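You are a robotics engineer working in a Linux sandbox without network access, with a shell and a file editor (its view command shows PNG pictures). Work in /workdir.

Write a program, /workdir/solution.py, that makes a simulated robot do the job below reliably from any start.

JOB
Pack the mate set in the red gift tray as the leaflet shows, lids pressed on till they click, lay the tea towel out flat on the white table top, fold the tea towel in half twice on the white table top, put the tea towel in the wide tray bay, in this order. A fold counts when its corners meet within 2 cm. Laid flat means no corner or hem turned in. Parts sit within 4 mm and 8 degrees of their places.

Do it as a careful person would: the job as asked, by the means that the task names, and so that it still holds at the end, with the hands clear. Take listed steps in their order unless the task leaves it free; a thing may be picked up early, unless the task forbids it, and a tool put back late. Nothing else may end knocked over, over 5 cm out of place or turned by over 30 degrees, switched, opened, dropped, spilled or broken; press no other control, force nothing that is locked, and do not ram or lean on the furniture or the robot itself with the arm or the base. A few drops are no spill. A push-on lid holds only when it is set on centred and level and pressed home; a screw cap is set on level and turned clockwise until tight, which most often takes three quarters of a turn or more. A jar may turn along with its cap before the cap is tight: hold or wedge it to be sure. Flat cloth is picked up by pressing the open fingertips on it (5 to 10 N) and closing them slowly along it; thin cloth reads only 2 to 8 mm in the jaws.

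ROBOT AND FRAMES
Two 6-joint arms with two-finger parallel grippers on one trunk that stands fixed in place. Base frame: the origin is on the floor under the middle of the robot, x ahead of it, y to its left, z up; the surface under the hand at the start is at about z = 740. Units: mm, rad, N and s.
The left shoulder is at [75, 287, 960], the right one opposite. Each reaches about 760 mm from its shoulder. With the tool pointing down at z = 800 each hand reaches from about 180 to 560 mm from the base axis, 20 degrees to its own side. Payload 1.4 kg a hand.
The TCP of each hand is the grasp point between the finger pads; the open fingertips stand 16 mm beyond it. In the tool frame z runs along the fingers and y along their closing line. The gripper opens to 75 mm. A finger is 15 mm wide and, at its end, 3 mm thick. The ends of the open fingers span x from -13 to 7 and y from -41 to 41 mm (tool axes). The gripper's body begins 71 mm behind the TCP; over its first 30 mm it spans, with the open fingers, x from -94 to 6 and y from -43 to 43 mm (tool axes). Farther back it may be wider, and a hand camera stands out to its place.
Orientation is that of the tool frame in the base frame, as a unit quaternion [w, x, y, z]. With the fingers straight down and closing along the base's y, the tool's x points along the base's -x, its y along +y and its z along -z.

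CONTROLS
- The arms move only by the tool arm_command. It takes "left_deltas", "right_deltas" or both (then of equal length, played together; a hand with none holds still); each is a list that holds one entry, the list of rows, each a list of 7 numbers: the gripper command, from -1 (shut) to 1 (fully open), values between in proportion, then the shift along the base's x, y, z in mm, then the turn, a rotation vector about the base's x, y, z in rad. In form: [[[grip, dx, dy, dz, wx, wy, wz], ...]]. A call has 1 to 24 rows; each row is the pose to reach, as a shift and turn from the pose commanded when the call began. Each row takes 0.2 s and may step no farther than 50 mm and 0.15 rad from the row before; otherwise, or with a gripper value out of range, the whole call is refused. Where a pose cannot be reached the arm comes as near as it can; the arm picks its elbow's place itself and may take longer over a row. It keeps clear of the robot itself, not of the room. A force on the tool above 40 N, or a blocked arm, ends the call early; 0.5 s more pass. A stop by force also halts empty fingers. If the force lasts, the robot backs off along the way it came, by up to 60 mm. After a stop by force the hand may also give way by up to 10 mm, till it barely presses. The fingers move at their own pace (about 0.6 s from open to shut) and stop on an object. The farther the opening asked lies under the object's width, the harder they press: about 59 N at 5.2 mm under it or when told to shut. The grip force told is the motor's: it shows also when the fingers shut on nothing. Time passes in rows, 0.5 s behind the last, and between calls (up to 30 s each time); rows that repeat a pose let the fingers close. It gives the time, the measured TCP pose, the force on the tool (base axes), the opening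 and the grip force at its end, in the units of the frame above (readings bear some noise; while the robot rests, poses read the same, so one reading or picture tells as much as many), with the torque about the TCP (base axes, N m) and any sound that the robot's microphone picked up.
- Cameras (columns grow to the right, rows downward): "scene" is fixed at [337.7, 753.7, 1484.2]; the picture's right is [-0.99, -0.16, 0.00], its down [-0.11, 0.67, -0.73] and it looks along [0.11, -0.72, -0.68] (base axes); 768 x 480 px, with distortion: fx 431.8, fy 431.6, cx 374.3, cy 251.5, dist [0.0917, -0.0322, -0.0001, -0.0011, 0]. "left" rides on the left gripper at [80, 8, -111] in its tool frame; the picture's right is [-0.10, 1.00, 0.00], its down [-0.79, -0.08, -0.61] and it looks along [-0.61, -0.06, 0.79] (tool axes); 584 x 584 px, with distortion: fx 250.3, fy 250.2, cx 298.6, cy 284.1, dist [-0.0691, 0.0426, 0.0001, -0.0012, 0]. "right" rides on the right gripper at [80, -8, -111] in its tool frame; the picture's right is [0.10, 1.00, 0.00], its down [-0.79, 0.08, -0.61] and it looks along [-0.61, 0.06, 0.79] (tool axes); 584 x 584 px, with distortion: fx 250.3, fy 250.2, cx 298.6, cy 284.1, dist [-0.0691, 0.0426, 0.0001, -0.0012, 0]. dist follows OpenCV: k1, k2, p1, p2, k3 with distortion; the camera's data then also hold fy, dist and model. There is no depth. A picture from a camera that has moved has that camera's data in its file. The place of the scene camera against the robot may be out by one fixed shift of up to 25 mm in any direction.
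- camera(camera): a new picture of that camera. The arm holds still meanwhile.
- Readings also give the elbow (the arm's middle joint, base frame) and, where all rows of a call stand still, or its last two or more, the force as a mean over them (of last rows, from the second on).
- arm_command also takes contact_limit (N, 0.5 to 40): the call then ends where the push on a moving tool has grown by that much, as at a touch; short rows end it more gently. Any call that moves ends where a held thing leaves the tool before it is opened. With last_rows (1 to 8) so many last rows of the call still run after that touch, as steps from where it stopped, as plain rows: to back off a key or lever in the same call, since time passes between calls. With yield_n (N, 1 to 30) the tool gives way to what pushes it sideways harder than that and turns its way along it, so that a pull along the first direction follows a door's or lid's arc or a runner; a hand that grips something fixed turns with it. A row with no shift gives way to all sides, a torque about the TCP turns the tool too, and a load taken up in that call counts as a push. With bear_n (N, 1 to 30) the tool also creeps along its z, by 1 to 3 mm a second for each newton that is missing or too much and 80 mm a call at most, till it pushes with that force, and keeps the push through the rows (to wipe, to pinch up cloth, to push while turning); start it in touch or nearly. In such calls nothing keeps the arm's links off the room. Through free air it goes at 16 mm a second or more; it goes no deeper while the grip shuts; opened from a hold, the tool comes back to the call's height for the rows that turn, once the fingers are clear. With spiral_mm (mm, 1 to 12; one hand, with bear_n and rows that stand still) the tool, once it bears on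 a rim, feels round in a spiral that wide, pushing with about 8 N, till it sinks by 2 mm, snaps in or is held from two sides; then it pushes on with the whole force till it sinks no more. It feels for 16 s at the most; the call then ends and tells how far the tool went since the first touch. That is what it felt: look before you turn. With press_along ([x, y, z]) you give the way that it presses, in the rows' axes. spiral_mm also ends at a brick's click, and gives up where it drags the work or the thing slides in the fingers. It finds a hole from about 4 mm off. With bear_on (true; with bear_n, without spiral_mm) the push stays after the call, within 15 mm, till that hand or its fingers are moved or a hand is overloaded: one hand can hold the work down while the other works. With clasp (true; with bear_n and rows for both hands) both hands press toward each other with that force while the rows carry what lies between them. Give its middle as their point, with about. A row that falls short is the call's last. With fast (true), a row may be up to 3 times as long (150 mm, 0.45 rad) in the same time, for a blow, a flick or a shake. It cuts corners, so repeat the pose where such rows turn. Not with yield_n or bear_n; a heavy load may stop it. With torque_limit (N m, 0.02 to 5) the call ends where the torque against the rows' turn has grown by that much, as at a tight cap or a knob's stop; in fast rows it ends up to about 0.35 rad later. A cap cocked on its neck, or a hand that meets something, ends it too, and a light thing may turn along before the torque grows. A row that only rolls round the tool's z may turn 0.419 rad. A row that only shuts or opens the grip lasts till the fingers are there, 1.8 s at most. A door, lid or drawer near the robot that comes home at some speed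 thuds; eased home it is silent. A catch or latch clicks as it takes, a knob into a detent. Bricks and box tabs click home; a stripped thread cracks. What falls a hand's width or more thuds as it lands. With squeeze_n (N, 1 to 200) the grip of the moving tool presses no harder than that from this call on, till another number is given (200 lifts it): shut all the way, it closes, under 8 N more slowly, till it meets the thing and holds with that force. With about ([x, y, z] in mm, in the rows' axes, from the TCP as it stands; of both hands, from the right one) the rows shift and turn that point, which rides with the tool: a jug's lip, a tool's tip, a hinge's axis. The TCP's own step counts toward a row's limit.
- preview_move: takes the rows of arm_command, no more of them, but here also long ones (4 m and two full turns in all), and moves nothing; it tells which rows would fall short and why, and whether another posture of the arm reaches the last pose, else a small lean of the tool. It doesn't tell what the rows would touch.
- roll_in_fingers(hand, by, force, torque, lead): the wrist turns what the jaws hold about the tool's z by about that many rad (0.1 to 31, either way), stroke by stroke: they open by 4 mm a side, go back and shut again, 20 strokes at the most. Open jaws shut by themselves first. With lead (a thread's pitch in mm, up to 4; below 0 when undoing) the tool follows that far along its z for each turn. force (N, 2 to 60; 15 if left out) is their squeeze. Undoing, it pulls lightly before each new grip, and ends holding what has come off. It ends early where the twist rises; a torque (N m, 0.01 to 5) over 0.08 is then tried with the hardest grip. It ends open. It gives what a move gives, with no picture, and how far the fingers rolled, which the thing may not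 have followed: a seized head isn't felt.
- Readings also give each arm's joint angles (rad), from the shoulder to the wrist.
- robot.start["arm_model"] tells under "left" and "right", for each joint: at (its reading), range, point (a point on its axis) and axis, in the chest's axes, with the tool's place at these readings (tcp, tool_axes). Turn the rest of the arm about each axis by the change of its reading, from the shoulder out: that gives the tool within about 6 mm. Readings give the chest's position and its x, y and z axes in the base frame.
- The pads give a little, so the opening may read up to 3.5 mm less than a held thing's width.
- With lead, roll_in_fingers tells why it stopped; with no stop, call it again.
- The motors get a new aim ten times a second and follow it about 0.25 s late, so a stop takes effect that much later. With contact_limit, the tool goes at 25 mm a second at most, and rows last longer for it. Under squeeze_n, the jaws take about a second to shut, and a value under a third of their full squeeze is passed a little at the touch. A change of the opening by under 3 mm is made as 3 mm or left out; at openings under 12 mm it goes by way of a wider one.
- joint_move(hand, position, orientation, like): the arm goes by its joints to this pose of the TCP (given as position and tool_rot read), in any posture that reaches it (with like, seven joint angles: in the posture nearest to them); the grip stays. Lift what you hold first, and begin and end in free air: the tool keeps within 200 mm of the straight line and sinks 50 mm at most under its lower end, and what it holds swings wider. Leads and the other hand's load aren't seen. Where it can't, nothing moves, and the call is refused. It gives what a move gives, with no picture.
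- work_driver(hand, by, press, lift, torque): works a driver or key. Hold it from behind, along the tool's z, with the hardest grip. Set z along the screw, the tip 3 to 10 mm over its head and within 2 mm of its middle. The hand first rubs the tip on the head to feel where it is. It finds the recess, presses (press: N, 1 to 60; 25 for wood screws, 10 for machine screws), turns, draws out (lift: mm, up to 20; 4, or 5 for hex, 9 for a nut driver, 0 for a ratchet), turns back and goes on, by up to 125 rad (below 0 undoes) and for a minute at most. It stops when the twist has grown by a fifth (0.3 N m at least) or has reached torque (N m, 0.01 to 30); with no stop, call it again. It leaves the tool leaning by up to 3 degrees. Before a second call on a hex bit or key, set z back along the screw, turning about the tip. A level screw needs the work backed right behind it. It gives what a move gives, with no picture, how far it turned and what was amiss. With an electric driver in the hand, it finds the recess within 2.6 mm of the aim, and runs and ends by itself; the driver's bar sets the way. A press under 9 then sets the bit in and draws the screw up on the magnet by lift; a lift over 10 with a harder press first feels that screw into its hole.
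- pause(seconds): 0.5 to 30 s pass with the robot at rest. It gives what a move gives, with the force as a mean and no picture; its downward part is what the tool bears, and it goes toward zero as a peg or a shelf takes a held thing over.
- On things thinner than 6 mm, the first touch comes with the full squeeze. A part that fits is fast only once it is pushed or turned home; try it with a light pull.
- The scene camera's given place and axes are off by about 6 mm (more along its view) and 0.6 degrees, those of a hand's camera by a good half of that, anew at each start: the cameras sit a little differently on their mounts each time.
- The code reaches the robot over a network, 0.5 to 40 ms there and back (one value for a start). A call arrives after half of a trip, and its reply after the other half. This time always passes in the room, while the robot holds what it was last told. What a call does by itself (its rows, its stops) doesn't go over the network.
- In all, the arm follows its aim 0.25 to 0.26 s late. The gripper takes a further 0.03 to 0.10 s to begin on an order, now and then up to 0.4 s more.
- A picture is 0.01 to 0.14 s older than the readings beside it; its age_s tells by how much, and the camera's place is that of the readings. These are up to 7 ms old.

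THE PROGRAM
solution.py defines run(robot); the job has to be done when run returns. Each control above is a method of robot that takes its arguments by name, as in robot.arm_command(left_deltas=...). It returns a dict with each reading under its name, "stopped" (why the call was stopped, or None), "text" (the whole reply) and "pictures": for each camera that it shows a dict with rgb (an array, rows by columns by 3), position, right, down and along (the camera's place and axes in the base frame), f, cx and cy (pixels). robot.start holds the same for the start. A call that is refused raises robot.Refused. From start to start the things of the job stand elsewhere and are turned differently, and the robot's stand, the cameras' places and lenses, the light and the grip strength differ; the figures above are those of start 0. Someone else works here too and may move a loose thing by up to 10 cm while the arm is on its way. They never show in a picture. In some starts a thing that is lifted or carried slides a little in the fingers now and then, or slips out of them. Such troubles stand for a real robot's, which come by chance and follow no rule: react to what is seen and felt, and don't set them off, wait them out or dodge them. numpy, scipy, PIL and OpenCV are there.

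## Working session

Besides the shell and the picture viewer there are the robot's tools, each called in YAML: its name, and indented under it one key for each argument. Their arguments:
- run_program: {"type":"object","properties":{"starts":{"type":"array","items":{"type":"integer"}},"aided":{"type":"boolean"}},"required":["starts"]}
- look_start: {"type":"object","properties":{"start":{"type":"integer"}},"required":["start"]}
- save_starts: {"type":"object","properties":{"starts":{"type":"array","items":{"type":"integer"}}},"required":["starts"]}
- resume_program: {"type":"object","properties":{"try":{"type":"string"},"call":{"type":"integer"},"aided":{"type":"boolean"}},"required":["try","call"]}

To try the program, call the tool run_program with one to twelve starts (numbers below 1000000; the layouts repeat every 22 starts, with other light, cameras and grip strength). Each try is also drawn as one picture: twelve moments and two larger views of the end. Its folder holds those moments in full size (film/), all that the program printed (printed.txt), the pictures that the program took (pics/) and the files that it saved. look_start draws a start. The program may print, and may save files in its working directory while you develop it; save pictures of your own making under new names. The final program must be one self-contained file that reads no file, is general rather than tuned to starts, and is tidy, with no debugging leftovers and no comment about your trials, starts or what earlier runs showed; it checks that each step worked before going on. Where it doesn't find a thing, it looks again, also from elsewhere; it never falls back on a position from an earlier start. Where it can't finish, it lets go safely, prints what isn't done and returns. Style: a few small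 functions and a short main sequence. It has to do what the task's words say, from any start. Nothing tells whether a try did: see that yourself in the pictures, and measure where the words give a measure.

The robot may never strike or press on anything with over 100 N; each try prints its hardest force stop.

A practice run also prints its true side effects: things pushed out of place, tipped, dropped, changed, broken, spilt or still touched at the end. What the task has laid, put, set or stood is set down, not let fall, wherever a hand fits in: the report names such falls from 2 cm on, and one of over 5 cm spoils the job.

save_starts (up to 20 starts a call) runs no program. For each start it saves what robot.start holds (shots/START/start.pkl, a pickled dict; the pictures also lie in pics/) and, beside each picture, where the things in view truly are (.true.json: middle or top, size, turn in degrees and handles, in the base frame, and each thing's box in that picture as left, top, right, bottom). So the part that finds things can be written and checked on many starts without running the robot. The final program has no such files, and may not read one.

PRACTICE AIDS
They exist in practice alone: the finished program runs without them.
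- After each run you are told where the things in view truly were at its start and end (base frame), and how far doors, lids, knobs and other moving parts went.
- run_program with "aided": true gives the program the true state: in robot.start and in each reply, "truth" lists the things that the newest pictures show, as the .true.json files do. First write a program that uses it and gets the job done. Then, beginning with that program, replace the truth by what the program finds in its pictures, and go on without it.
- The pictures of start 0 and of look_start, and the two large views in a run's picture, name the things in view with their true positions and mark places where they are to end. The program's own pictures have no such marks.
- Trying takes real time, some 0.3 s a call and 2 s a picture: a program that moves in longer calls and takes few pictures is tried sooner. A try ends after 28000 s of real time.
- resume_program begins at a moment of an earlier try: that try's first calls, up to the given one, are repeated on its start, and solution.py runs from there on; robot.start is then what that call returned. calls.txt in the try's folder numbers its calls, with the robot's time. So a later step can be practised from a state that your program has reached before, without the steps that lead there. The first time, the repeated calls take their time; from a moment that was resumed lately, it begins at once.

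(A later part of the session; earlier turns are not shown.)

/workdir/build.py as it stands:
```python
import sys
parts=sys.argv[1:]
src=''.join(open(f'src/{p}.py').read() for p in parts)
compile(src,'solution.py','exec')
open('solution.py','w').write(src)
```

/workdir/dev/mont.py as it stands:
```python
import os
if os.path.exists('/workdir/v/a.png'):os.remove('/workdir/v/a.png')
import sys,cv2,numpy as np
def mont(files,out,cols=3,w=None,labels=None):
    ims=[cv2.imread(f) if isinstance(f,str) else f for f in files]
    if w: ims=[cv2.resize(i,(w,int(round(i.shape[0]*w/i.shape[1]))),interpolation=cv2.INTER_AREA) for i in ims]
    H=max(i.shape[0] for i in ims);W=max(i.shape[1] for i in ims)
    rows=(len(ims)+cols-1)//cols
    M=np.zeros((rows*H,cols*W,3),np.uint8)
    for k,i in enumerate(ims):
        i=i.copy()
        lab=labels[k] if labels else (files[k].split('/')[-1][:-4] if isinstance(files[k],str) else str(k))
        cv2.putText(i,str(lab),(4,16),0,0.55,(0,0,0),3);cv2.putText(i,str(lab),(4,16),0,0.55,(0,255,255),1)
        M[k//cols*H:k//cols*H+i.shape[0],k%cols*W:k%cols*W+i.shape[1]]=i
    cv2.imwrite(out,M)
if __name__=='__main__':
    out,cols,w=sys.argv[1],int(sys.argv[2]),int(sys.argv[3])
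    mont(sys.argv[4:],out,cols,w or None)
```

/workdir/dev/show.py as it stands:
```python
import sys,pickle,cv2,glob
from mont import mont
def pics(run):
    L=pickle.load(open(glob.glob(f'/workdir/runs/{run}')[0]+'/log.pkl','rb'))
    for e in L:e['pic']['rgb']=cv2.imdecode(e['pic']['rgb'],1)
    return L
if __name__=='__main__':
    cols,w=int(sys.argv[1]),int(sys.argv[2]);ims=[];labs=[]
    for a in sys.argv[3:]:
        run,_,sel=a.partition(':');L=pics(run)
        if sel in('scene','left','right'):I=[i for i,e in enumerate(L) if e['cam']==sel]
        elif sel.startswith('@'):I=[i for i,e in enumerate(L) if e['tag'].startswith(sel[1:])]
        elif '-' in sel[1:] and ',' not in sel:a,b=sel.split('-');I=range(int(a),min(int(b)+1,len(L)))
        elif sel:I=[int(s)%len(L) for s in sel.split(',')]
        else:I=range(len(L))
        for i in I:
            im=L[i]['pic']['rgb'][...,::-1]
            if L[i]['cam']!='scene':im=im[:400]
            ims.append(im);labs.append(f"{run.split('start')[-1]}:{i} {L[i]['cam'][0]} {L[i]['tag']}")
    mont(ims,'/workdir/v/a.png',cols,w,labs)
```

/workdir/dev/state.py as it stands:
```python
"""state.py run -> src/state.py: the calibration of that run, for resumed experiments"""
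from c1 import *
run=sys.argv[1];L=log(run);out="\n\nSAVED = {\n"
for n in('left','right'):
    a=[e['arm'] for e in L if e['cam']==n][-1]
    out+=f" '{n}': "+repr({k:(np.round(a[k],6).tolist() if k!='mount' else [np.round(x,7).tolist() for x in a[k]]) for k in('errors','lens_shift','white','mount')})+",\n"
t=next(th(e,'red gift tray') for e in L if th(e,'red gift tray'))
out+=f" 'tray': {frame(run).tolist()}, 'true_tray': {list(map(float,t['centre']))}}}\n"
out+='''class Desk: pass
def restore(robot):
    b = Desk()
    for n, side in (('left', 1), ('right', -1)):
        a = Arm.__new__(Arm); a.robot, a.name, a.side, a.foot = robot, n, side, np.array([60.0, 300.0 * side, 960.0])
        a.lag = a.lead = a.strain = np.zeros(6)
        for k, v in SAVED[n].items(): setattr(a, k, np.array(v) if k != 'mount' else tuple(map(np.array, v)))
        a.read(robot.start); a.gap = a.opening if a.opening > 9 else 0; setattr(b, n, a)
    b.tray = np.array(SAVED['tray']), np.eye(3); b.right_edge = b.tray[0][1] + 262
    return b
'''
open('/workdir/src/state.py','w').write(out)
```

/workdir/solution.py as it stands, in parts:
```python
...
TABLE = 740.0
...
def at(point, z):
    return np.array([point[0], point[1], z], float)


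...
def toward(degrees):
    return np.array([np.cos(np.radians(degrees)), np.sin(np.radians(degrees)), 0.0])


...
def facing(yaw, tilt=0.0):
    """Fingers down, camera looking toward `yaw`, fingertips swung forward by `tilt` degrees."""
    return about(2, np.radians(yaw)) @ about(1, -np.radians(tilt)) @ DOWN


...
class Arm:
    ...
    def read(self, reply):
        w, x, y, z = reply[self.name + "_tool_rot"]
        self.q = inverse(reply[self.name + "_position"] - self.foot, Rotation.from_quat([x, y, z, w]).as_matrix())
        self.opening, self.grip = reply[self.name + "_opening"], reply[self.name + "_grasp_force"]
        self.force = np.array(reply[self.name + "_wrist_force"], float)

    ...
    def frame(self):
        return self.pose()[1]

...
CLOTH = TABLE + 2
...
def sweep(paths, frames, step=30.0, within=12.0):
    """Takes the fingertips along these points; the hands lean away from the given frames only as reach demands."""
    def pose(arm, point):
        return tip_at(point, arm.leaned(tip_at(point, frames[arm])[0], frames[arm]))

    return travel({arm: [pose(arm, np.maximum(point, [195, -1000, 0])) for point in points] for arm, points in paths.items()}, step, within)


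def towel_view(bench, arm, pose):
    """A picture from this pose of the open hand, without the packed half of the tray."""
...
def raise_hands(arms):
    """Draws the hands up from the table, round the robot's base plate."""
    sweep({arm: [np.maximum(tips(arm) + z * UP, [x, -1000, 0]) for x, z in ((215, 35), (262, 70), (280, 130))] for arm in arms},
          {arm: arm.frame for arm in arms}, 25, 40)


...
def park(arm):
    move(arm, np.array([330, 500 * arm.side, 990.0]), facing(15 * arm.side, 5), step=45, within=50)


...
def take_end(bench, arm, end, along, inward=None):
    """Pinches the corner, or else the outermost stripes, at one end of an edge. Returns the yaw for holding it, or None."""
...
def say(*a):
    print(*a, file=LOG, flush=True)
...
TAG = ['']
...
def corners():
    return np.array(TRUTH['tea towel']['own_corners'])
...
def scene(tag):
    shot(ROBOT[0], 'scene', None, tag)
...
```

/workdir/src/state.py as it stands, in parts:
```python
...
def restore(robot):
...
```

View /workdir/v/a.png

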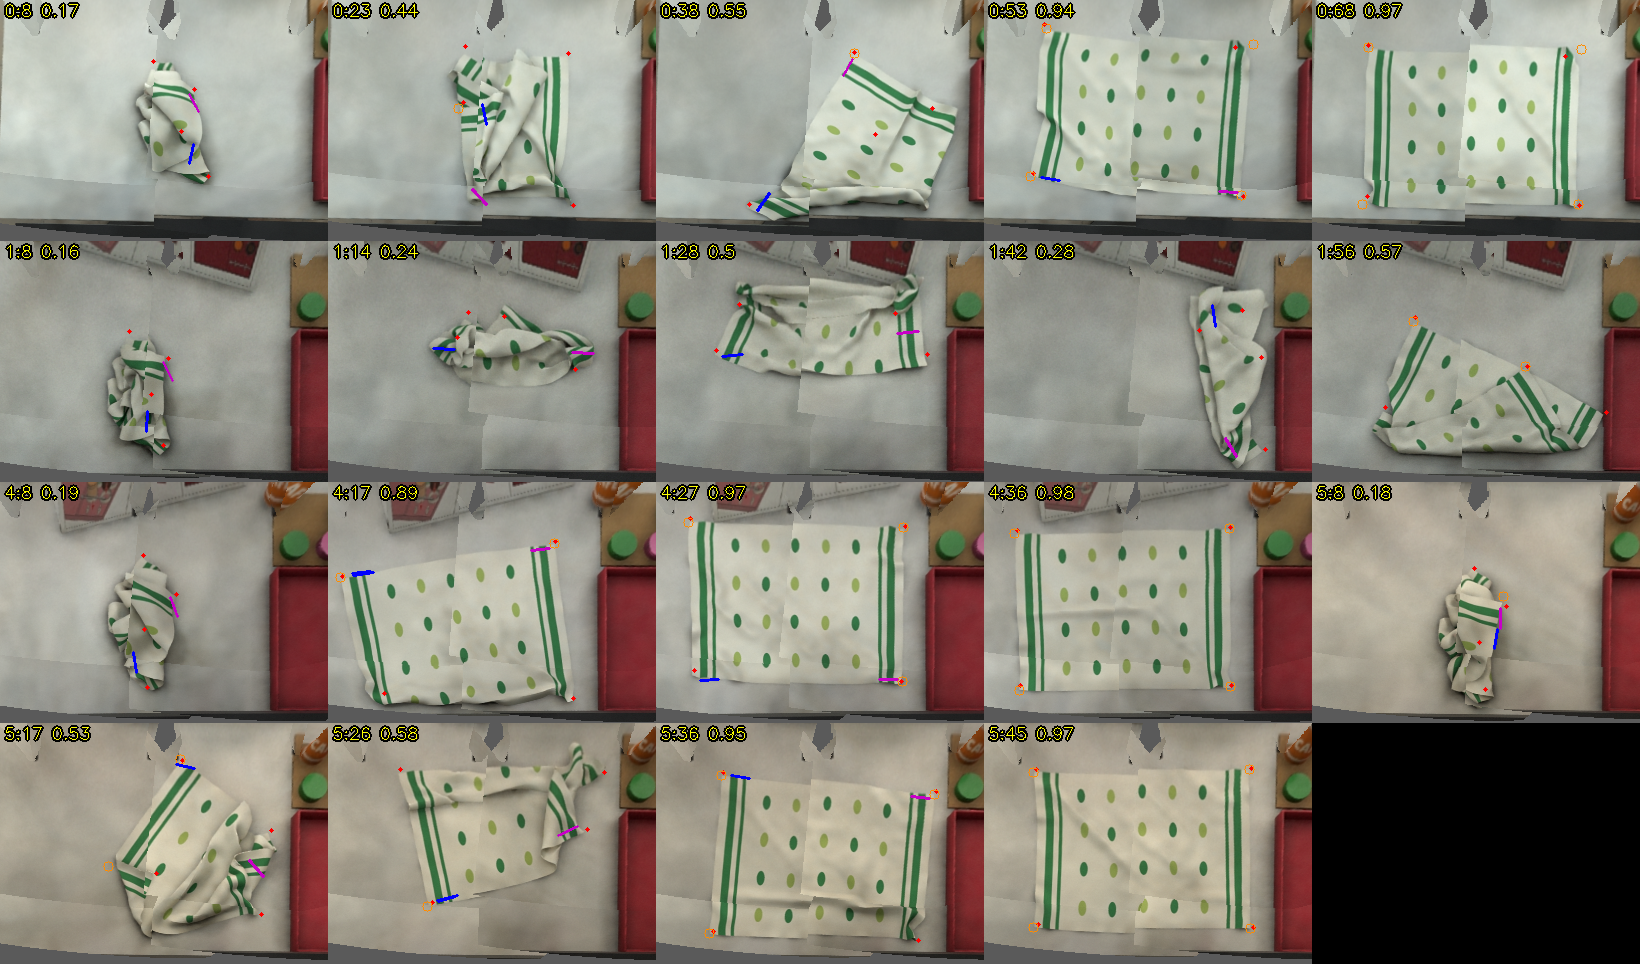

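```bash
cd /workdir; ls runs | cut -c1-3 | uniq -c | tr '\n' ' '; for r in 012 013 014 016 017 018 020; do f=$(ls -d runs/${r}_* | head -1); echo "== $f"; sed -n '/^def main/,$p' $f/solution.py | cut -c1-220 | head -14; done; grep -n -A32 "^def take_heap\|^def open_heap" runs/020_start0/solution.py | cut -c1-200 | head -60
```

```text
      1 003       1 004       3 005       3 006       4 007       4 008       2 009       2 010       4 011       4 012       6 013       6 014       1 015       1 016       8 017      12 018       1 019      12 020       1 021       1 022       1 023      12 024 == runs/012_start0
def main(robot):
    L, R = Arm(robot, 'left'), Arm(robot, 'right')
    TAG[0] = 'cal'
    tray = calibrate(R)
    move(R, [330, -580, 1000], facing(-30, 10))
    calibrate(L, tray)
    ct = np.array(TRUTH['red gift tray']['centre'], float); d = tray[0] - at(ct, TABLE)
    C = lambda: corners() + d
    def S(tag): shot(robot, 'scene', None, tag)
    def V(a, tag): TAG[0] = 'T ' + tag; return View(a)
    def look(tag, both=True):
        sweep({L: [[380, y0 + 350, 1000]], R: [[380, y0 + 30, 1000]]}, {L: facing(-15), R: facing(30)}, 45, 40)
        V(L, tag); V(R, tag); S(tag)
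    y0 = tray[0][1] + 212 + 50; x0 = tray[0][0] - 110
== runs/013_start0
def main(robot):
    L, R = Arm(robot, 'left'), Arm(robot, 'right')
    TAG[0] = 'cal'; N = start_no(); say('start', N)
    b = Desk(); b.left, b.right = L, R
    b.tray = calibrate(R)
    move(R, [330, -580, 1000], facing(-30, 10))
    calibrate(L, b.tray)
    d = b.tray[0] - at(TRUTH['red gift tray']['centre'], TABLE)
    for n in ('green tin lid', 'green yerba tin'):
        if n in TRUTH: BOARD.append(np.vstack([circle(TRUTH[n]['centre'] + d + [0, 0, z], 42) for z in ((-10, 15) if 'lid' in n else (-45, 45))]))
    b.right_edge = b.tray[0][1] + 212 + 50
    if N == 0:
        park(L); park(R)
        for a, y in ((R, -110), (L, 350), (L, 430)):
== runs/014_start0
def main(robot):
    L, R = Arm(robot, 'left'), Arm(robot, 'right')
    TAG[0] = 'cal'; N = start_no(); say('start', N)
    b = Desk(); b.left, b.right = L, R
    b.tray = calibrate(R)
    move(R, [330, -580, 1000], facing(-30, 10))
    calibrate(L, b.tray)
    d = b.tray[0] - at(TRUTH['red gift tray']['centre'], TABLE)
    for n in ('green tin lid', 'green yerba tin'):
        if n in TRUTH: BOARD.append(np.vstack([circle(TRUTH[n]['centre'] + d + [0, 0, z], 42) for z in ((-10, 15) if 'lid' in n else (-45, 45))]))
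    b.right_edge = b.tray[0][1] + 212 + 50
    if N == 0:
        park(L); park(R)
        for a, y in ((R, 100), (L, 400)):
== runs/016_start6
def main(robot):
    b = restore(robot); L, R = b.left, b.right
    far = {R: (np.array([575., -46, 742]), about(2, np.radians(95))), L: (np.array([514., 421, 742]), about(2, np.radians(-85)) @ about(0, np.pi))}
    park(L)
    def grab(a, c, tag):
        spot, yaw, gap = (28, 8), 0, 38
        for k in range(3):
            c = find(b, a, c, 0); p = placed(c, [spot[0] + 4 * k, spot[1] + 3 * k, 0]); f = level_frame(a, p, yaw + wrap(heading(c[1][:, 1]), 180), 20)
            ok = pinch(a, p, f, gap + 5 * k); say('GRAB', tag, a.name, k, p, round(yaw_of(f)), a.opening)
            if ok: return p, f
            release([a])
        raise Trouble('no grip')
    F = {}
    for a in (R, L): grab(a, far[a], 'far'); F[a] = facing(0)
== runs/017_start0
def main(robot):
    b = fresh(robot); N = start_no(); SMOOTH[0] = N % 3
    four = spread(b); scene('flat')
    first_fold(b, four)
    second(b, *[(b.left, 30, 0, 10), (b.left, 60, 0, 10), (b.right, 30, 40, 4), (b.right, 60, 40, 4)][N % 4])
== runs/018_start0
def main(robot):
    b = fresh(robot); N = [0, 1, 2, 3, 4, 5, 6, 7, 8, 10, 11, 12].index(start_no()); V['shut'] = 4 * (N % 2); say('variant', V)
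    four = spread(b); scene('flat')
    first_fold(b, four)
    p = second(b, [[100], [140, 85], [120]][N // 2 % 3], 35 * (N // 6), [8, 14][N // 4 % 2])
    transport(b, p, 'ABS'[N % 3])
== runs/020_start0
def main(robot):
    if robot.start['time_s'] > 5:
        b = restore(robot); b.d = b.tray[0] - at(SAVED['true_tray'], TABLE)
        return pinches(b)
    b = fresh(robot); N = [0, 1, 2, 3, 4, 5, 6, 7, 8, 10, 11, 12].index(start_no()); V['open'] = 'BCE'[N % 3]; say('variant', V)
    four = spread(b); scene('flat')
    first_fold(b, four)
    p = second(b, *[(52, 16), (72, 16), (52, 28), (72, 28)][N // 3], 35)
    transport(b, p)
869:def take_heap(bench, green):
870-    """Takes a heap by its near end and by the stripes on its flank. Returns the yaws for holding it."""
871-    left, right = bench.left, bench.right
872-    near, far = sorted(extremes(green), key=lambda end: end[0])
873-    along = unit(far - near)
874-    across = np.cross(UP, along)
875-    look_down(bench, right, near + 180 * along - 70 * across, facing(80))
876-    c = corners() + bench.d
877-    point, frame = pinch_pose(right, at(c[2], CLOTH) - 26 * along + 14 * across, heading(along) + 90, 30)
878-    say('take_end', 'right', False, point, 0, round(yaw_of(frame)), 44)
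879-    if not pinch({right: (point, frame)}, 44):
880-        return {right: None}
881-    yaws = {right: 0}
882-    if V['open'] == 'B':
883-        sweep({right: [tips(right) + [0, -20, 25], at(tips(right) + [10, -100, 0], TABLE + 150), [330, near[1] - 330, TABLE + 230], [330, near[1] - 470, TABLE + 170]]}, {right: facing(10, 10)})
884-        look_down(bench, left, near + [30, -30, 0], facing(0, -10), 230)
885-        yaws[left] = take_end(bench, left, at(corners()[3] + bench.d, CLOTH), toward(-85))
886-    elif V['open'] == 'C':
887-        sweep({right: [tips(right) + [0, -20, 25], at(tips(right) + [10, -130, 0], TABLE + 80)]}, {right: facing(60, 10)})
888-        look_down(bench, left, near + 60 * along, facing(0, -10))
889-        point, frame = pinch_pose(left, at(corners()[3] + bench.d, CLOTH) + 62 * along + 8 * across, heading(-along) - 90, 90)
890-        say('take_end', 'left', False, point, 0, round(yaw_of(frame)), 44)
891-        yaws[left] = float(np.clip(wrap(yaw_of(frame) - heading(-along) + 90), -90, 90)) if pinch({left: (point, frame)}, 44) else None
892-    else:
893-        sweep({right: [tips(right) + [0, -20, 25], at(tips(right) + [-30, -150, 0], TABLE + 80)]}, {right: facing(70, 10)})
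894-        yaws[right] = 60
895-        look_down(bench, left, far, facing(0, 10))
896-        yaws[left] = take_end(bench, left, at(corners()[1] + bench.d, CLOTH), toward(-120))
897-    return yaws
898-
899-
900-def make_room(right, target):
901-    """Swings the right hand, with its corner, round the place that the left hand is going to."""
```

```bash
cd /workdir/dev; python3 top.py 5 020_start0:0-55 020_start1:0-55 020_start2:0-55 020_start3:0-55 020_start4:0-55
```

```text
(no output)
```

View /workdir/v/a.png

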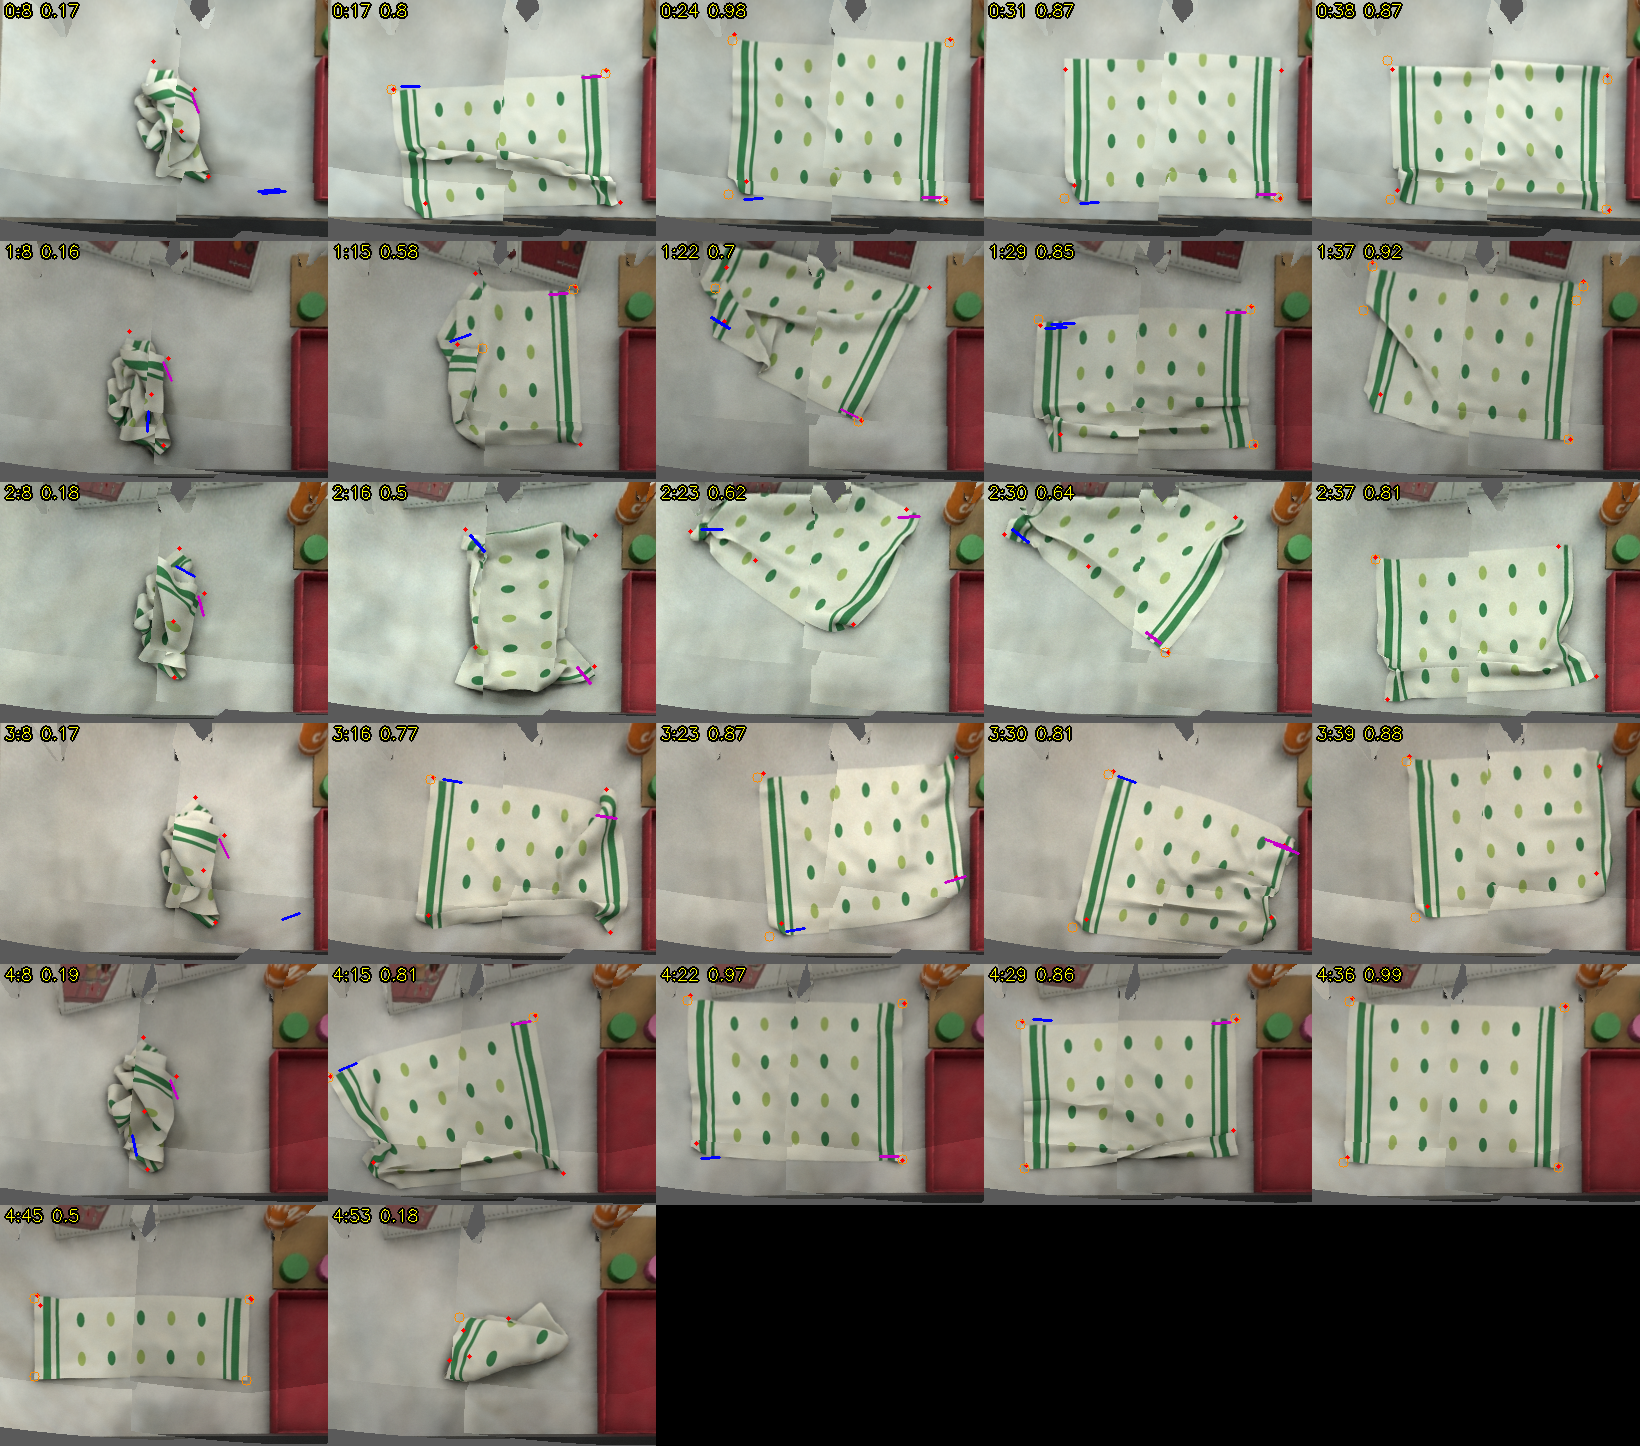

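```bash
cd /workdir/dev; python3 show.py 4 480 020_start0:12-16 020_start3:12-15 020_start6:12-15 020_start10:12-14
```

```text
(no output)
```

View /workdir/v/a.png

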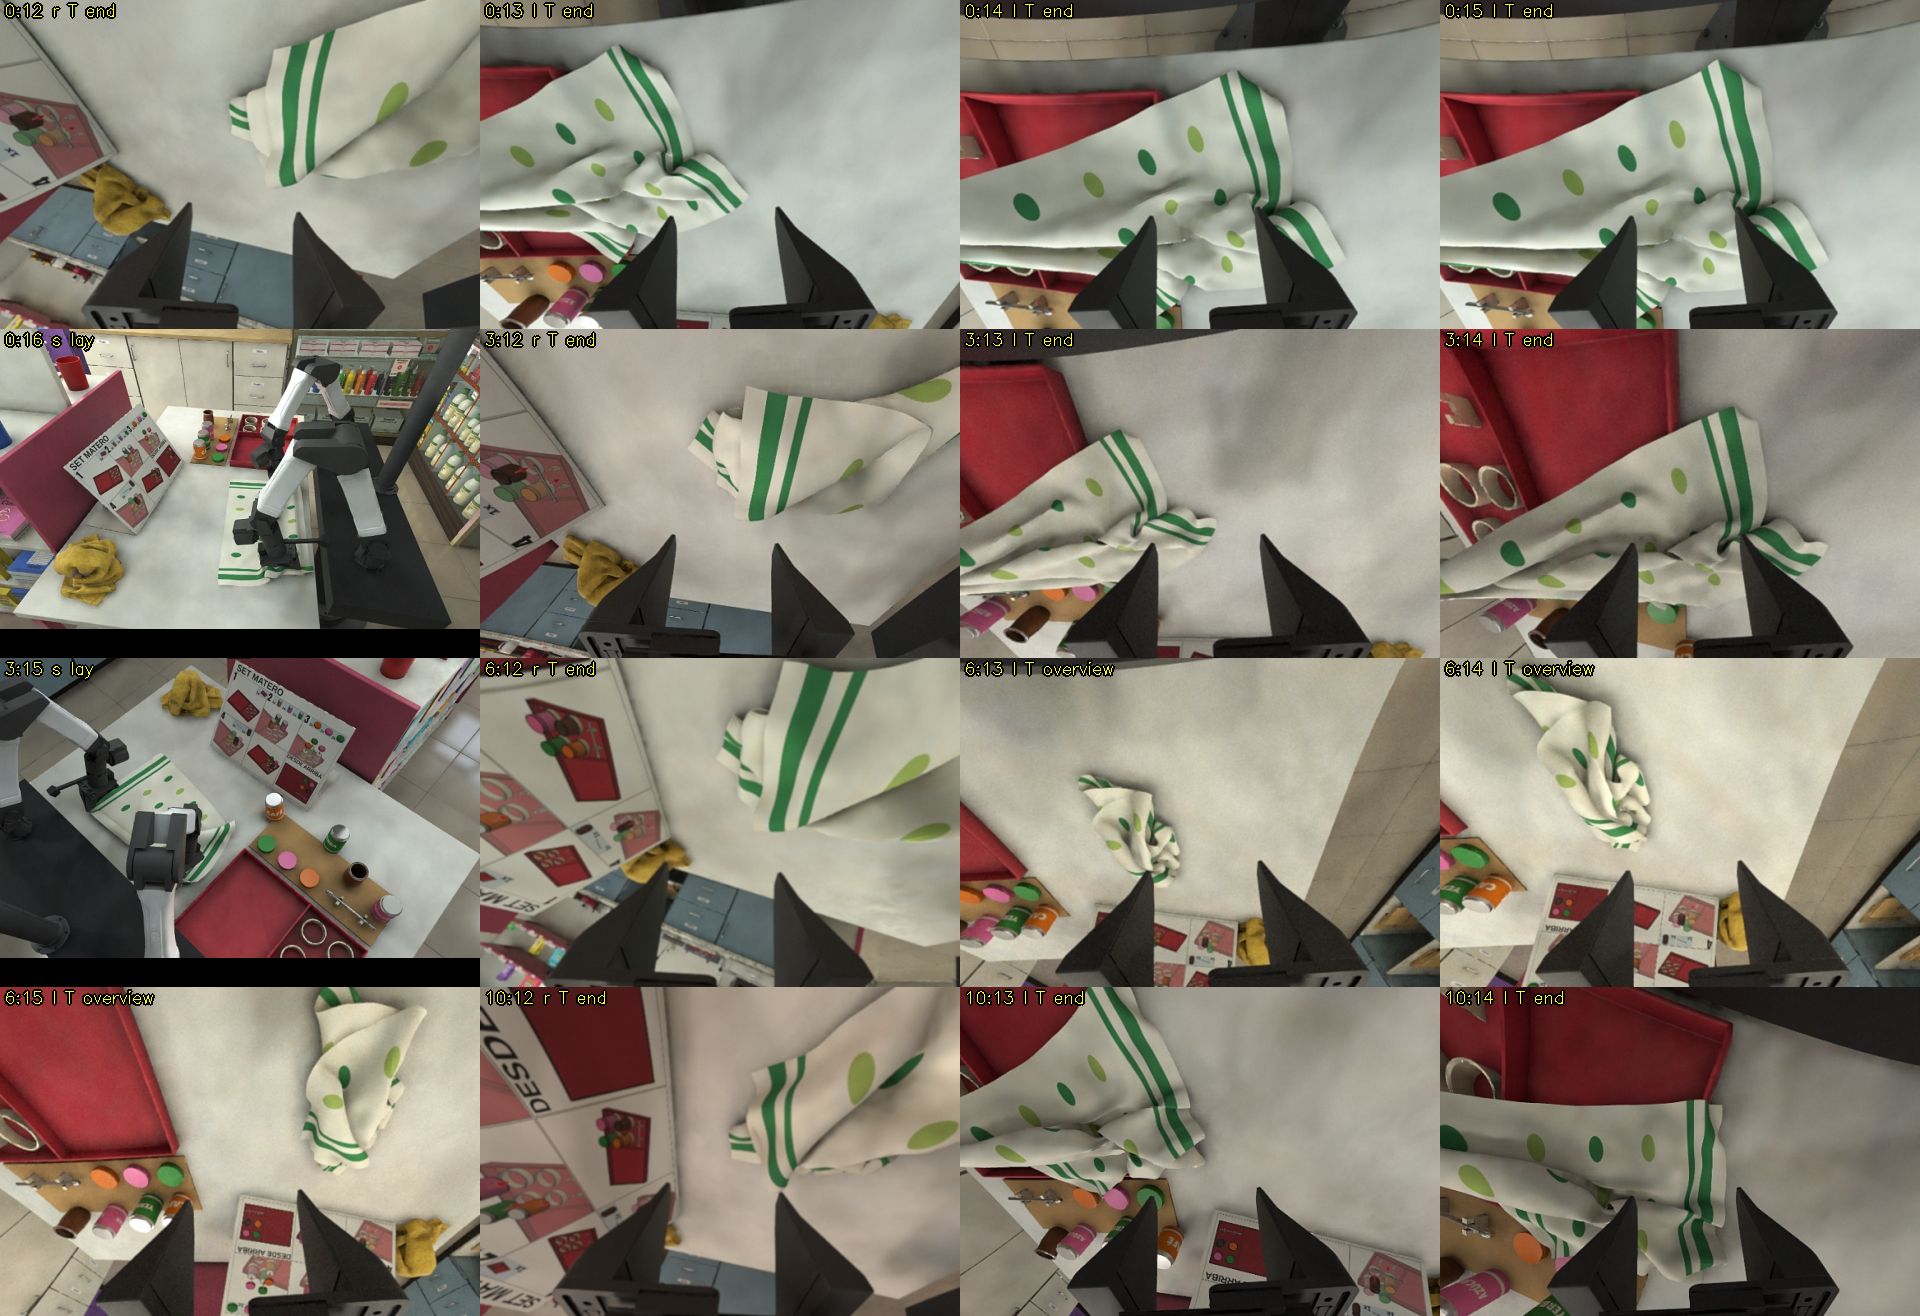

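```bash
cd /workdir; grep -E "^PIC .*(overview|lay|hang)" runs/024_start8/log.txt | tail -12 | cut -c1-150;  grep -E "^PIC .*(overview|lay|hang)" runs/024_start0/log.txt | tail -12 | cut -c1-150; cd dev; python3 zk.py 5 024_start8:1 024_start8:3 024_start0:1 020_start0:3 020_start3:3
```

```text
PIC 42 scene hang [[420, 396, 918], [428, -58, 876], [388, -27, 1149], [401, 349, 1130]] 0.17 1183.0
PIC 49 scene lay [[521, 414, 741], [566, -53, 741], [219, -32, 746], [222, 347, 741]] 0.93 760.0
PIC 50 left T overview [[522, 414, 741], [563, -50, 741], [214, -71, 741], [218, 376, 741]] 0.97 752.0
PIC 51 left T overview [[522, 414, 741], [563, -50, 741], [214, -71, 741], [218, 376, 741]] 0.97 752.0
PIC 52 left T overview [[522, 414, 741], [563, -50, 741], [214, -71, 741], [218, 376, 741]] 0.97 752.0
PIC 53 left T overview [[522, 414, 741], [563, -50, 741], [214, -71, 741], [218, 376, 741]] 0.97 752.0
PIC 56 scene hang [[390, 372, 1151], [385, -32, 1132], [400, -47, 822], [405, 383, 847]] 0.12 1161.0
PIC 63 scene lay [[567, 375, 744], [544, -45, 741], [208, -62, 741], [244, 376, 741]] 0.95 766.0
PIC 64 left T overview [[571, 409, 741], [551, -63, 741], [214, -59, 741], [244, 376, 741]] 0.98 754.0
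PIC 65 left T overview [[571, 409, 741], [551, -63, 741], [214, -59, 741], [244, 376, 741]] 0.98 754.0
PIC 66 left T overview [[571, 409, 741], [551, -63, 741], [214, -59, 741], [244, 376, 741]] 0.98 754.0
PIC 67 left T overview [[571, 409, 741], [551, -63, 741], [214, -59, 741], [244, 376, 741]] 0.98 754.0
PIC 44 scene hang [[389, 372, 1176], [364, -23, 1136], [427, -49, 827], [410, 399, 841]] 0.11 1184.0
PIC 52 scene lay [[563, 368, 766], [524, -21, 741], [219, -67, 742], [263, 400, 741]] 0.87 781.0
PIC 53 left T overview [[593, 387, 741], [542, -33, 741], [215, -51, 742], [265, 412, 741]] 0.94 759.0
PIC 54 left T overview [[593, 387, 741], [542, -33, 741], [215, -51, 742], [265, 412, 741]] 0.94 759.0
PIC 55 left T overview [[593, 387, 741], [542, -33, 741], [215, -51, 742], [265, 412, 741]] 0.94 759.0
PIC 56 left T overview [[593, 387, 741], [542, -33, 741], [215, -51, 742], [265, 412, 741]] 0.94 759.0
PIC 59 scene hang [[441, 392, 886], [401, -45, 876], [365, -25, 1140], [394, 372, 1159]] 0.15 1184.0
PIC 67 scene lay [[548, 395, 741], [525, -37, 741], [193, -30, 748], [218, 381, 741]] 0.94 761.0
PIC 68 left T overview [[548, 395, 741], [524, -37, 741], [194, -69, 742], [214, 397, 741]] 0.97 755.0
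PIC 69 left T overview [[548, 395, 741], [524, -37, 741], [194, -69, 742], [214, 397, 741]] 0.97 755.0
PIC 70 left T overview [[548, 395, 741], [524, -37, 741], [194, -69, 742], [214, 397, 741]] 0.97 755.0
PIC 71 left T overview [[548, 395, 741], [524, -37, 741], [194, -69, 742], [214, 397, 741]] 0.97 755.0
```

View /workdir/v/a.png

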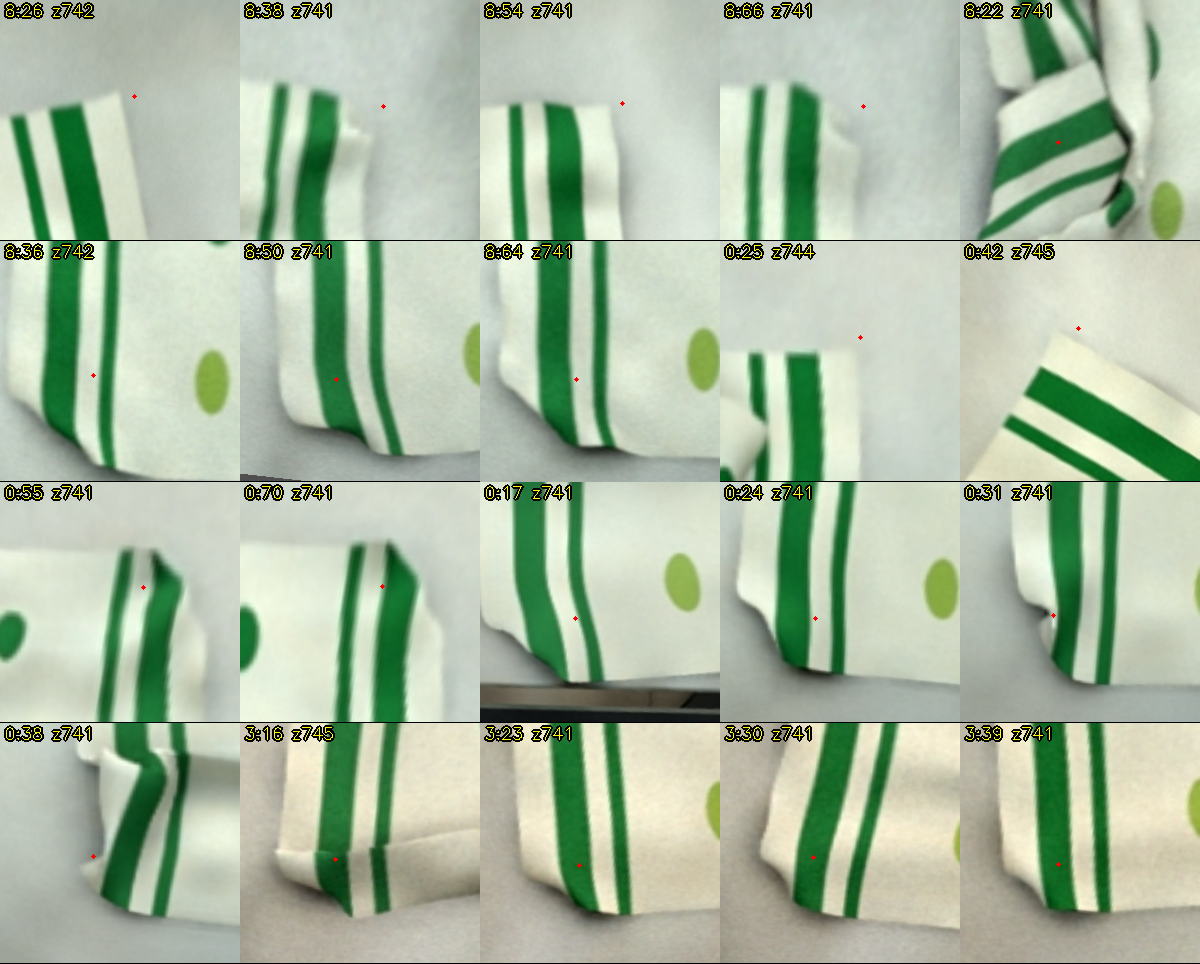

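```bash
cd /workdir; tail -4 runs/024_start8/calls.txt | cut -c1-160; tail -5 runs/024_start8/log.txt | cut -c1-200; cat src/x11.py | cut -c1-220 | head -30; cd dev; python3 state.py 024_start8; cat ../src/state.py | tail -12 | cut -c1-200
```

```text
248 371.0 s arm_command
249 371.0 s camera
250 372.5 s arm_command
251 372.5 s camera
    four = spread(b); scene('flat')
  File "solution.py", line 951, in spread
    raise Trouble("the towel does not lie flat")
<run_path>.Trouble: the towel does not lie flat


def rel(): c = corners(); return (c - c.mean(0)).round().astype(int).tolist()
def strip_pose(b):
    R = b.right; cs = report(b, 'fold1'); c = corners() + b.d; c = c[np.argsort(c[:, 1])]
    two = [corner_near([k for k in cs if k[1][0, 1] < 0], e.mean(0), 60) or (at(e.mean(0), CLOTH), about(2, np.pi / 2)) for e in (c[:2], c[2:])]
    pose = along_hem(*two); TAG[0] = 'T fold aim'
    return by_dots(look_down(b, R, placed(pose, [230, 70, 0]), facing(0)), pose, [230, 85, 0], CLOTH + 4) or pose
def second(b, gap, push, lean):
    R = b.right; pose = strip_pose(b); before = corners()
    p, f = pinch_pose(R, placed(pose, [230 - 3, 86, 0]), wrap(heading(pose[1][:, 0]), 90))
    pinch({R: (p, f)}, gap, push); TAG[0] = 'T pinched'; View(R); say('MID2', gap, push, lean, p, R.opening, (corners() - before)[:, :2].tolist())
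    end = b.right_edge + 40; x = p[0]; way = [[x, end + d, TABLE + h] for d, h in taut_way(230, 40)]
    sweep({R: [at(p, 850), at(p, 995), at(way[0], 995), way[0]]}, {R: facing(0)}, 20); scene('fold2 hang'); say('RESULT hang', rel())
    F = {R: about(0, np.radians(lean)) @ facing(0)}
    sweep({R: way[1:]}, F, 15); TAG[0] = 'T fold2 laid'; View(R); say('RESULT laid', rel())
    fingers({R: 40}); sweep({R: [[x, end - 15, 775] if not lean else [x, end - 35, 790]]}, F); release([R], 40); report(b, 'fold2')
    return np.array([x, end, CLOTH])
def transport(b, p):
    R = b.right; TAG[0] = 'T packet'; look_down(b, R, p, facing(0)); p = p + [0, 15, 0]
    f = about(0, np.radians(40)) @ facing(0); R.gap = 50; low = tip_at(p, f)[0] + 18 * UP; rows = lambda ys: {R: [(low + [0, y, z], f) for y, z in ys]}
    travel(rows([(-70, 70), (-50, 10)]), 30, 4); play(rows([(-45, 3), (-40, 0), (-30, 0), (-20, 0), (-10, 0), (0, 0), (0, 0)]), pushes=[0, 1, 1, 1, 1, 1, 1])
    TAG[0] = 'T scooped'; View(R)
    g = np.r_[np.linspace(45, 12, 6), [0] * 5]; play(rows([(-(50 - k) * .38, -(50 - k) * .25) for k in np.maximum(g, 12)]), {R: g})
    say('MID3', R.opening, R.grip); View(R); say('RESULT pinched', rel())
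    t = tips(R); sweep({R: [t + [0, 20, 60], t + [0, 110, 200], t + [0, 120, 260]]}, {R: f}, 20)
    bay = placed(b.tray, BAY); way = [[bay[0] + 112 - d, bay[1], TABLE + 8 + h] for d, h in taut_way(215, 25)]; F = {R: about(2, np.pi / 2) @ facing(0)}
    sweep({R: [[400, bay[1] + 130, 1030]]}, F, 20); sweep({R: [at(way[0], 1030), way[0], way[0]]}, F, 20); scene('bay hang'); say('RESULT bayhang', rel())
    sweep({R: way[1:4]}, F, 15); sweep({R: way[4:]}, {R: about(1, np.radians(25)) @ F[R]}, 15)
    fingers({R: 36}); release([R], 36); TAG[0] = 'T bay'; look_down(b, R, bay, facing(0), 230); c = corners()
    say('RESULT bay', rel(), TRUTH['tea towel']['top_z'], c.mean(0) + b.d - bay)
 'right': {'errors': [0.000367, -0.005169, 0.00369, 0.021608, 0.035282, -0.02258, -0.341421, 0.429306, -0.93009, -0.001582, -0.001044, -0.000845], 'lens_shift': [-1.064313, 1.350129, 3.528586], 'white
 'tray': [307.3, -386.4, 740.0], 'true_tray': [310.0, -390.0, 757.0]}
class Desk: pass
def restore(robot):
    b = Desk()
    for n, side in (('left', 1), ('right', -1)):
        a = Arm.__new__(Arm); a.robot, a.name, a.side, a.foot = robot, n, side, np.array([60.0, 300.0 * side, 960.0])
        a.lag = a.lead = a.strain = np.zeros(6)
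        for k, v in SAVED[n].items(): setattr(a, k, np.array(v) if k != 'mount' else tuple(map(np.array, v)))
        a.read(robot.start); a.gap = a.opening if a.opening > 9 else 0; setattr(b, n, a)
    b.tray = np.array(SAVED['tray']), np.eye(3); b.right_edge = b.tray[0][1] + 262
    return b
```

```bash
cd /workdir; cat > src/x14.py <<'E'

def C(b): return corners() + b.d
def peek(b, arm, p, yaw, tilt, dist, tag):
    TAG[0] = 'T ' + tag; f = facing(yaw, tilt); return towel_view(b, arm, (p - f @ [45, 0, dist], f))
def main(robot):
    b = restore(robot); L, R = b.left, b.right; b.d = b.tray[0] - at(SAVED['true_tray'], TABLE); TAG[0] = 'T'
    park(L); scene('start')
    take_end(b, R, at(C(b)[2], CLOTH), toward(90))
    raise_hands([R]); F = {R: facing(0)}
    sweep({R: [[330, 60, 1000], [380, 100, 1150], [380, 100, 1290]] + [[380, 100, 1290]] * 8}, F); scene('hang'); say('lean', R.frame[:, 2])
    for yaw in (-50, -90, -130):
        peek(b, L, C(b)[3], yaw, 65, 110, 'ear')
    robot.pause(seconds=5); scene('hang')
    peek(b, L, C(b)[3], -90, 65, 90, 'ear')
    park(L)
    sweep({R: [[380, 280, 1290], [380, 280, 1290], [380, 200, 1180], [380, 0, 1000], [380, -130, 900]]}, F); scene('laid')
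    peek(b, L, at(C(b)[3], CLOTH), 0, 0, 140, 'laid'); peek(b, L, at(C(b)[3], CLOTH), -90, 40, 100, 'laid'); peek(b, L, np.array([380, 200, CLOTH]), 0, 5, 280, 'laid')
E
python3 build.py core vision tray towel hands fold debug state exp x14; python3 - <<'E'
import re
s=open('/workdir/solution.py').read()
print(len(s))
E
```

```text
55599
```

resume_program:
  try: "024_start8"
  call: 251
  aided: true

```text
start 8: the program ran to its end; ended at 434 s after 32 calls; force stops 0; side effects: mate towel is still touched; picture: runs/025_start8/film.png
truly, at the start (base frame, mm): green yerba tin middle [600.0, -295.0, 789.0], turned -90.0 degrees; pink sugar tin middle [652.0, -375.0, 787.0], turned 88.0 degrees; orange coffee tin middle [633.0, -177.0, 789.0], turned 21.0 degrees; wooden mate cup middle [585.0, -514.0, 785.0], turned 179.0 degrees; steel drinking straw middle [517.0, -509.0, 770.0], turned -90.0 degrees; green tin lid middle [511.0, -178.0, 754.0], turned 0.0 degrees; pink tin lid middle [518.0, -295.0, 754.0], turned -90.0 degrees; orange tin lid middle [518.0, -375.0, 754.0], turned -90.0 degrees; tea towel middle [377.0, 111.0, 766.0], its own corners [[368.0, 85.0, 741.0], [513.0, 118.0, 741.0], [435.0, 43.0, 762.0], [239.0, 62.0, 741.0]], 17% lying open; white table top top [520.0, -90.0, 740.0], turned -90.0 degrees; wide tray bay top [310.0, -301.0, 745.0], turned -90.0 degrees; red gift tray middle [310.0, -390.0, 757.0], turned -90.0 degrees; mate set board middle [560.0, -390.0, 758.0], turned -90.0 degrees
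truly, at the end (base frame, mm): green yerba tin middle [600.0, -295.0, 789.0], turned -90.0 degrees; pink sugar tin middle [652.0, -375.0, 787.0], turned 88.0 degrees; orange coffee tin middle [633.0, -177.0, 789.0], turned 21.0 degrees; wooden mate cup middle [585.0, -514.0, 785.0], turned 179.0 degrees; steel drinking straw middle [517.0, -509.0, 770.0], turned -90.0 degrees; green tin lid middle [511.0, -178.0, 754.0], turned 0.0 degrees; pink tin lid middle [518.0, -295.0, 754.0], turned -90.0 degrees; orange tin lid middle [518.0, -375.0, 754.0], turned -90.0 degrees; tea towel middle [405.0, 68.0, 773.0], its own corners [[491.0, 317.0, 741.0], [406.0, 76.0, 748.0], [387.0, -135.0, 894.0], [395.0, 114.0, 752.0]], 36% lying open; white table top top [520.0, -90.0, 740.0], turned -90.0 degrees; wide tray bay top [310.0, -301.0, 745.0], turned -90.0 degrees; red gift tray middle [310.0, -390.0, 757.0], turned -90.0 degrees; mate set board middle [560.0, -390.0, 758.0], turned -90.0 degrees; mate set leaflet middle [788.0, -5.0, 873.0], turned -90.0 degrees
```

```bash
cd /workdir; grep -E "^PIC|lean|Error|take_end|held" runs/025_start8/log.txt | cut -c1-160; cd dev; python3 show.py 4 480 025_start8
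```

```text
PIC 0 scene start [[571, 409, 741], [551, -63, 741], [214, -59, 741], [244, 376, 741]] 0.98 754.0
PIC 1 right T [[571, 409, 741], [551, -63, 741], [214, -59, 741], [244, 376, 741]] 0.98 754.0
take_end right True [215.5 -24.9 742. ] 0 0 40
held [(1.9, 60.1)]
PIC 2 scene hang [[479, 74, 770], [370, 102, 997], [396, 100, 1287], [387, 83, 917]] 0.1 1304.0
lean [ 0.6  0.8 -0.2]
PIC 3 left T ear [[482, 91, 769], [372, 93, 997], [396, 100, 1286], [395, 75, 917]] 0.1 1304.0
PIC 4 left T ear [[465, 66, 769], [385, 105, 994], [396, 100, 1286], [377, 75, 914]] 0.09 1304.0
PIC 5 left T ear [[451, 47, 772], [409, 107, 993], [396, 100, 1286], [384, 91, 909]] 0.08 1304.0
PIC 6 scene hang [[454, 56, 771], [408, 105, 994], [396, 100, 1286], [385, 85, 909]] 0.07 1304.0
PIC 7 left T ear [[465, 68, 768], [377, 87, 997], [396, 100, 1286], [371, 53, 910]] 0.08 1304.0
PIC 8 scene laid [[491, 317, 741], [406, 76, 748], [387, -134, 895], [395, 114, 752]] 0.36 915.0
PIC 9 left T laid [[491, 317, 741], [406, 76, 748], [387, -134, 895], [395, 114, 752]] 0.36 915.0
PIC 10 left T laid [[491, 317, 741], [406, 76, 748], [387, -135, 895], [395, 114, 752]] 0.36 915.0
PIC 11 left T laid [[491, 317, 741], [406, 76, 748], [387, -135, 894], [395, 114, 752]] 0.36 914.0
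```

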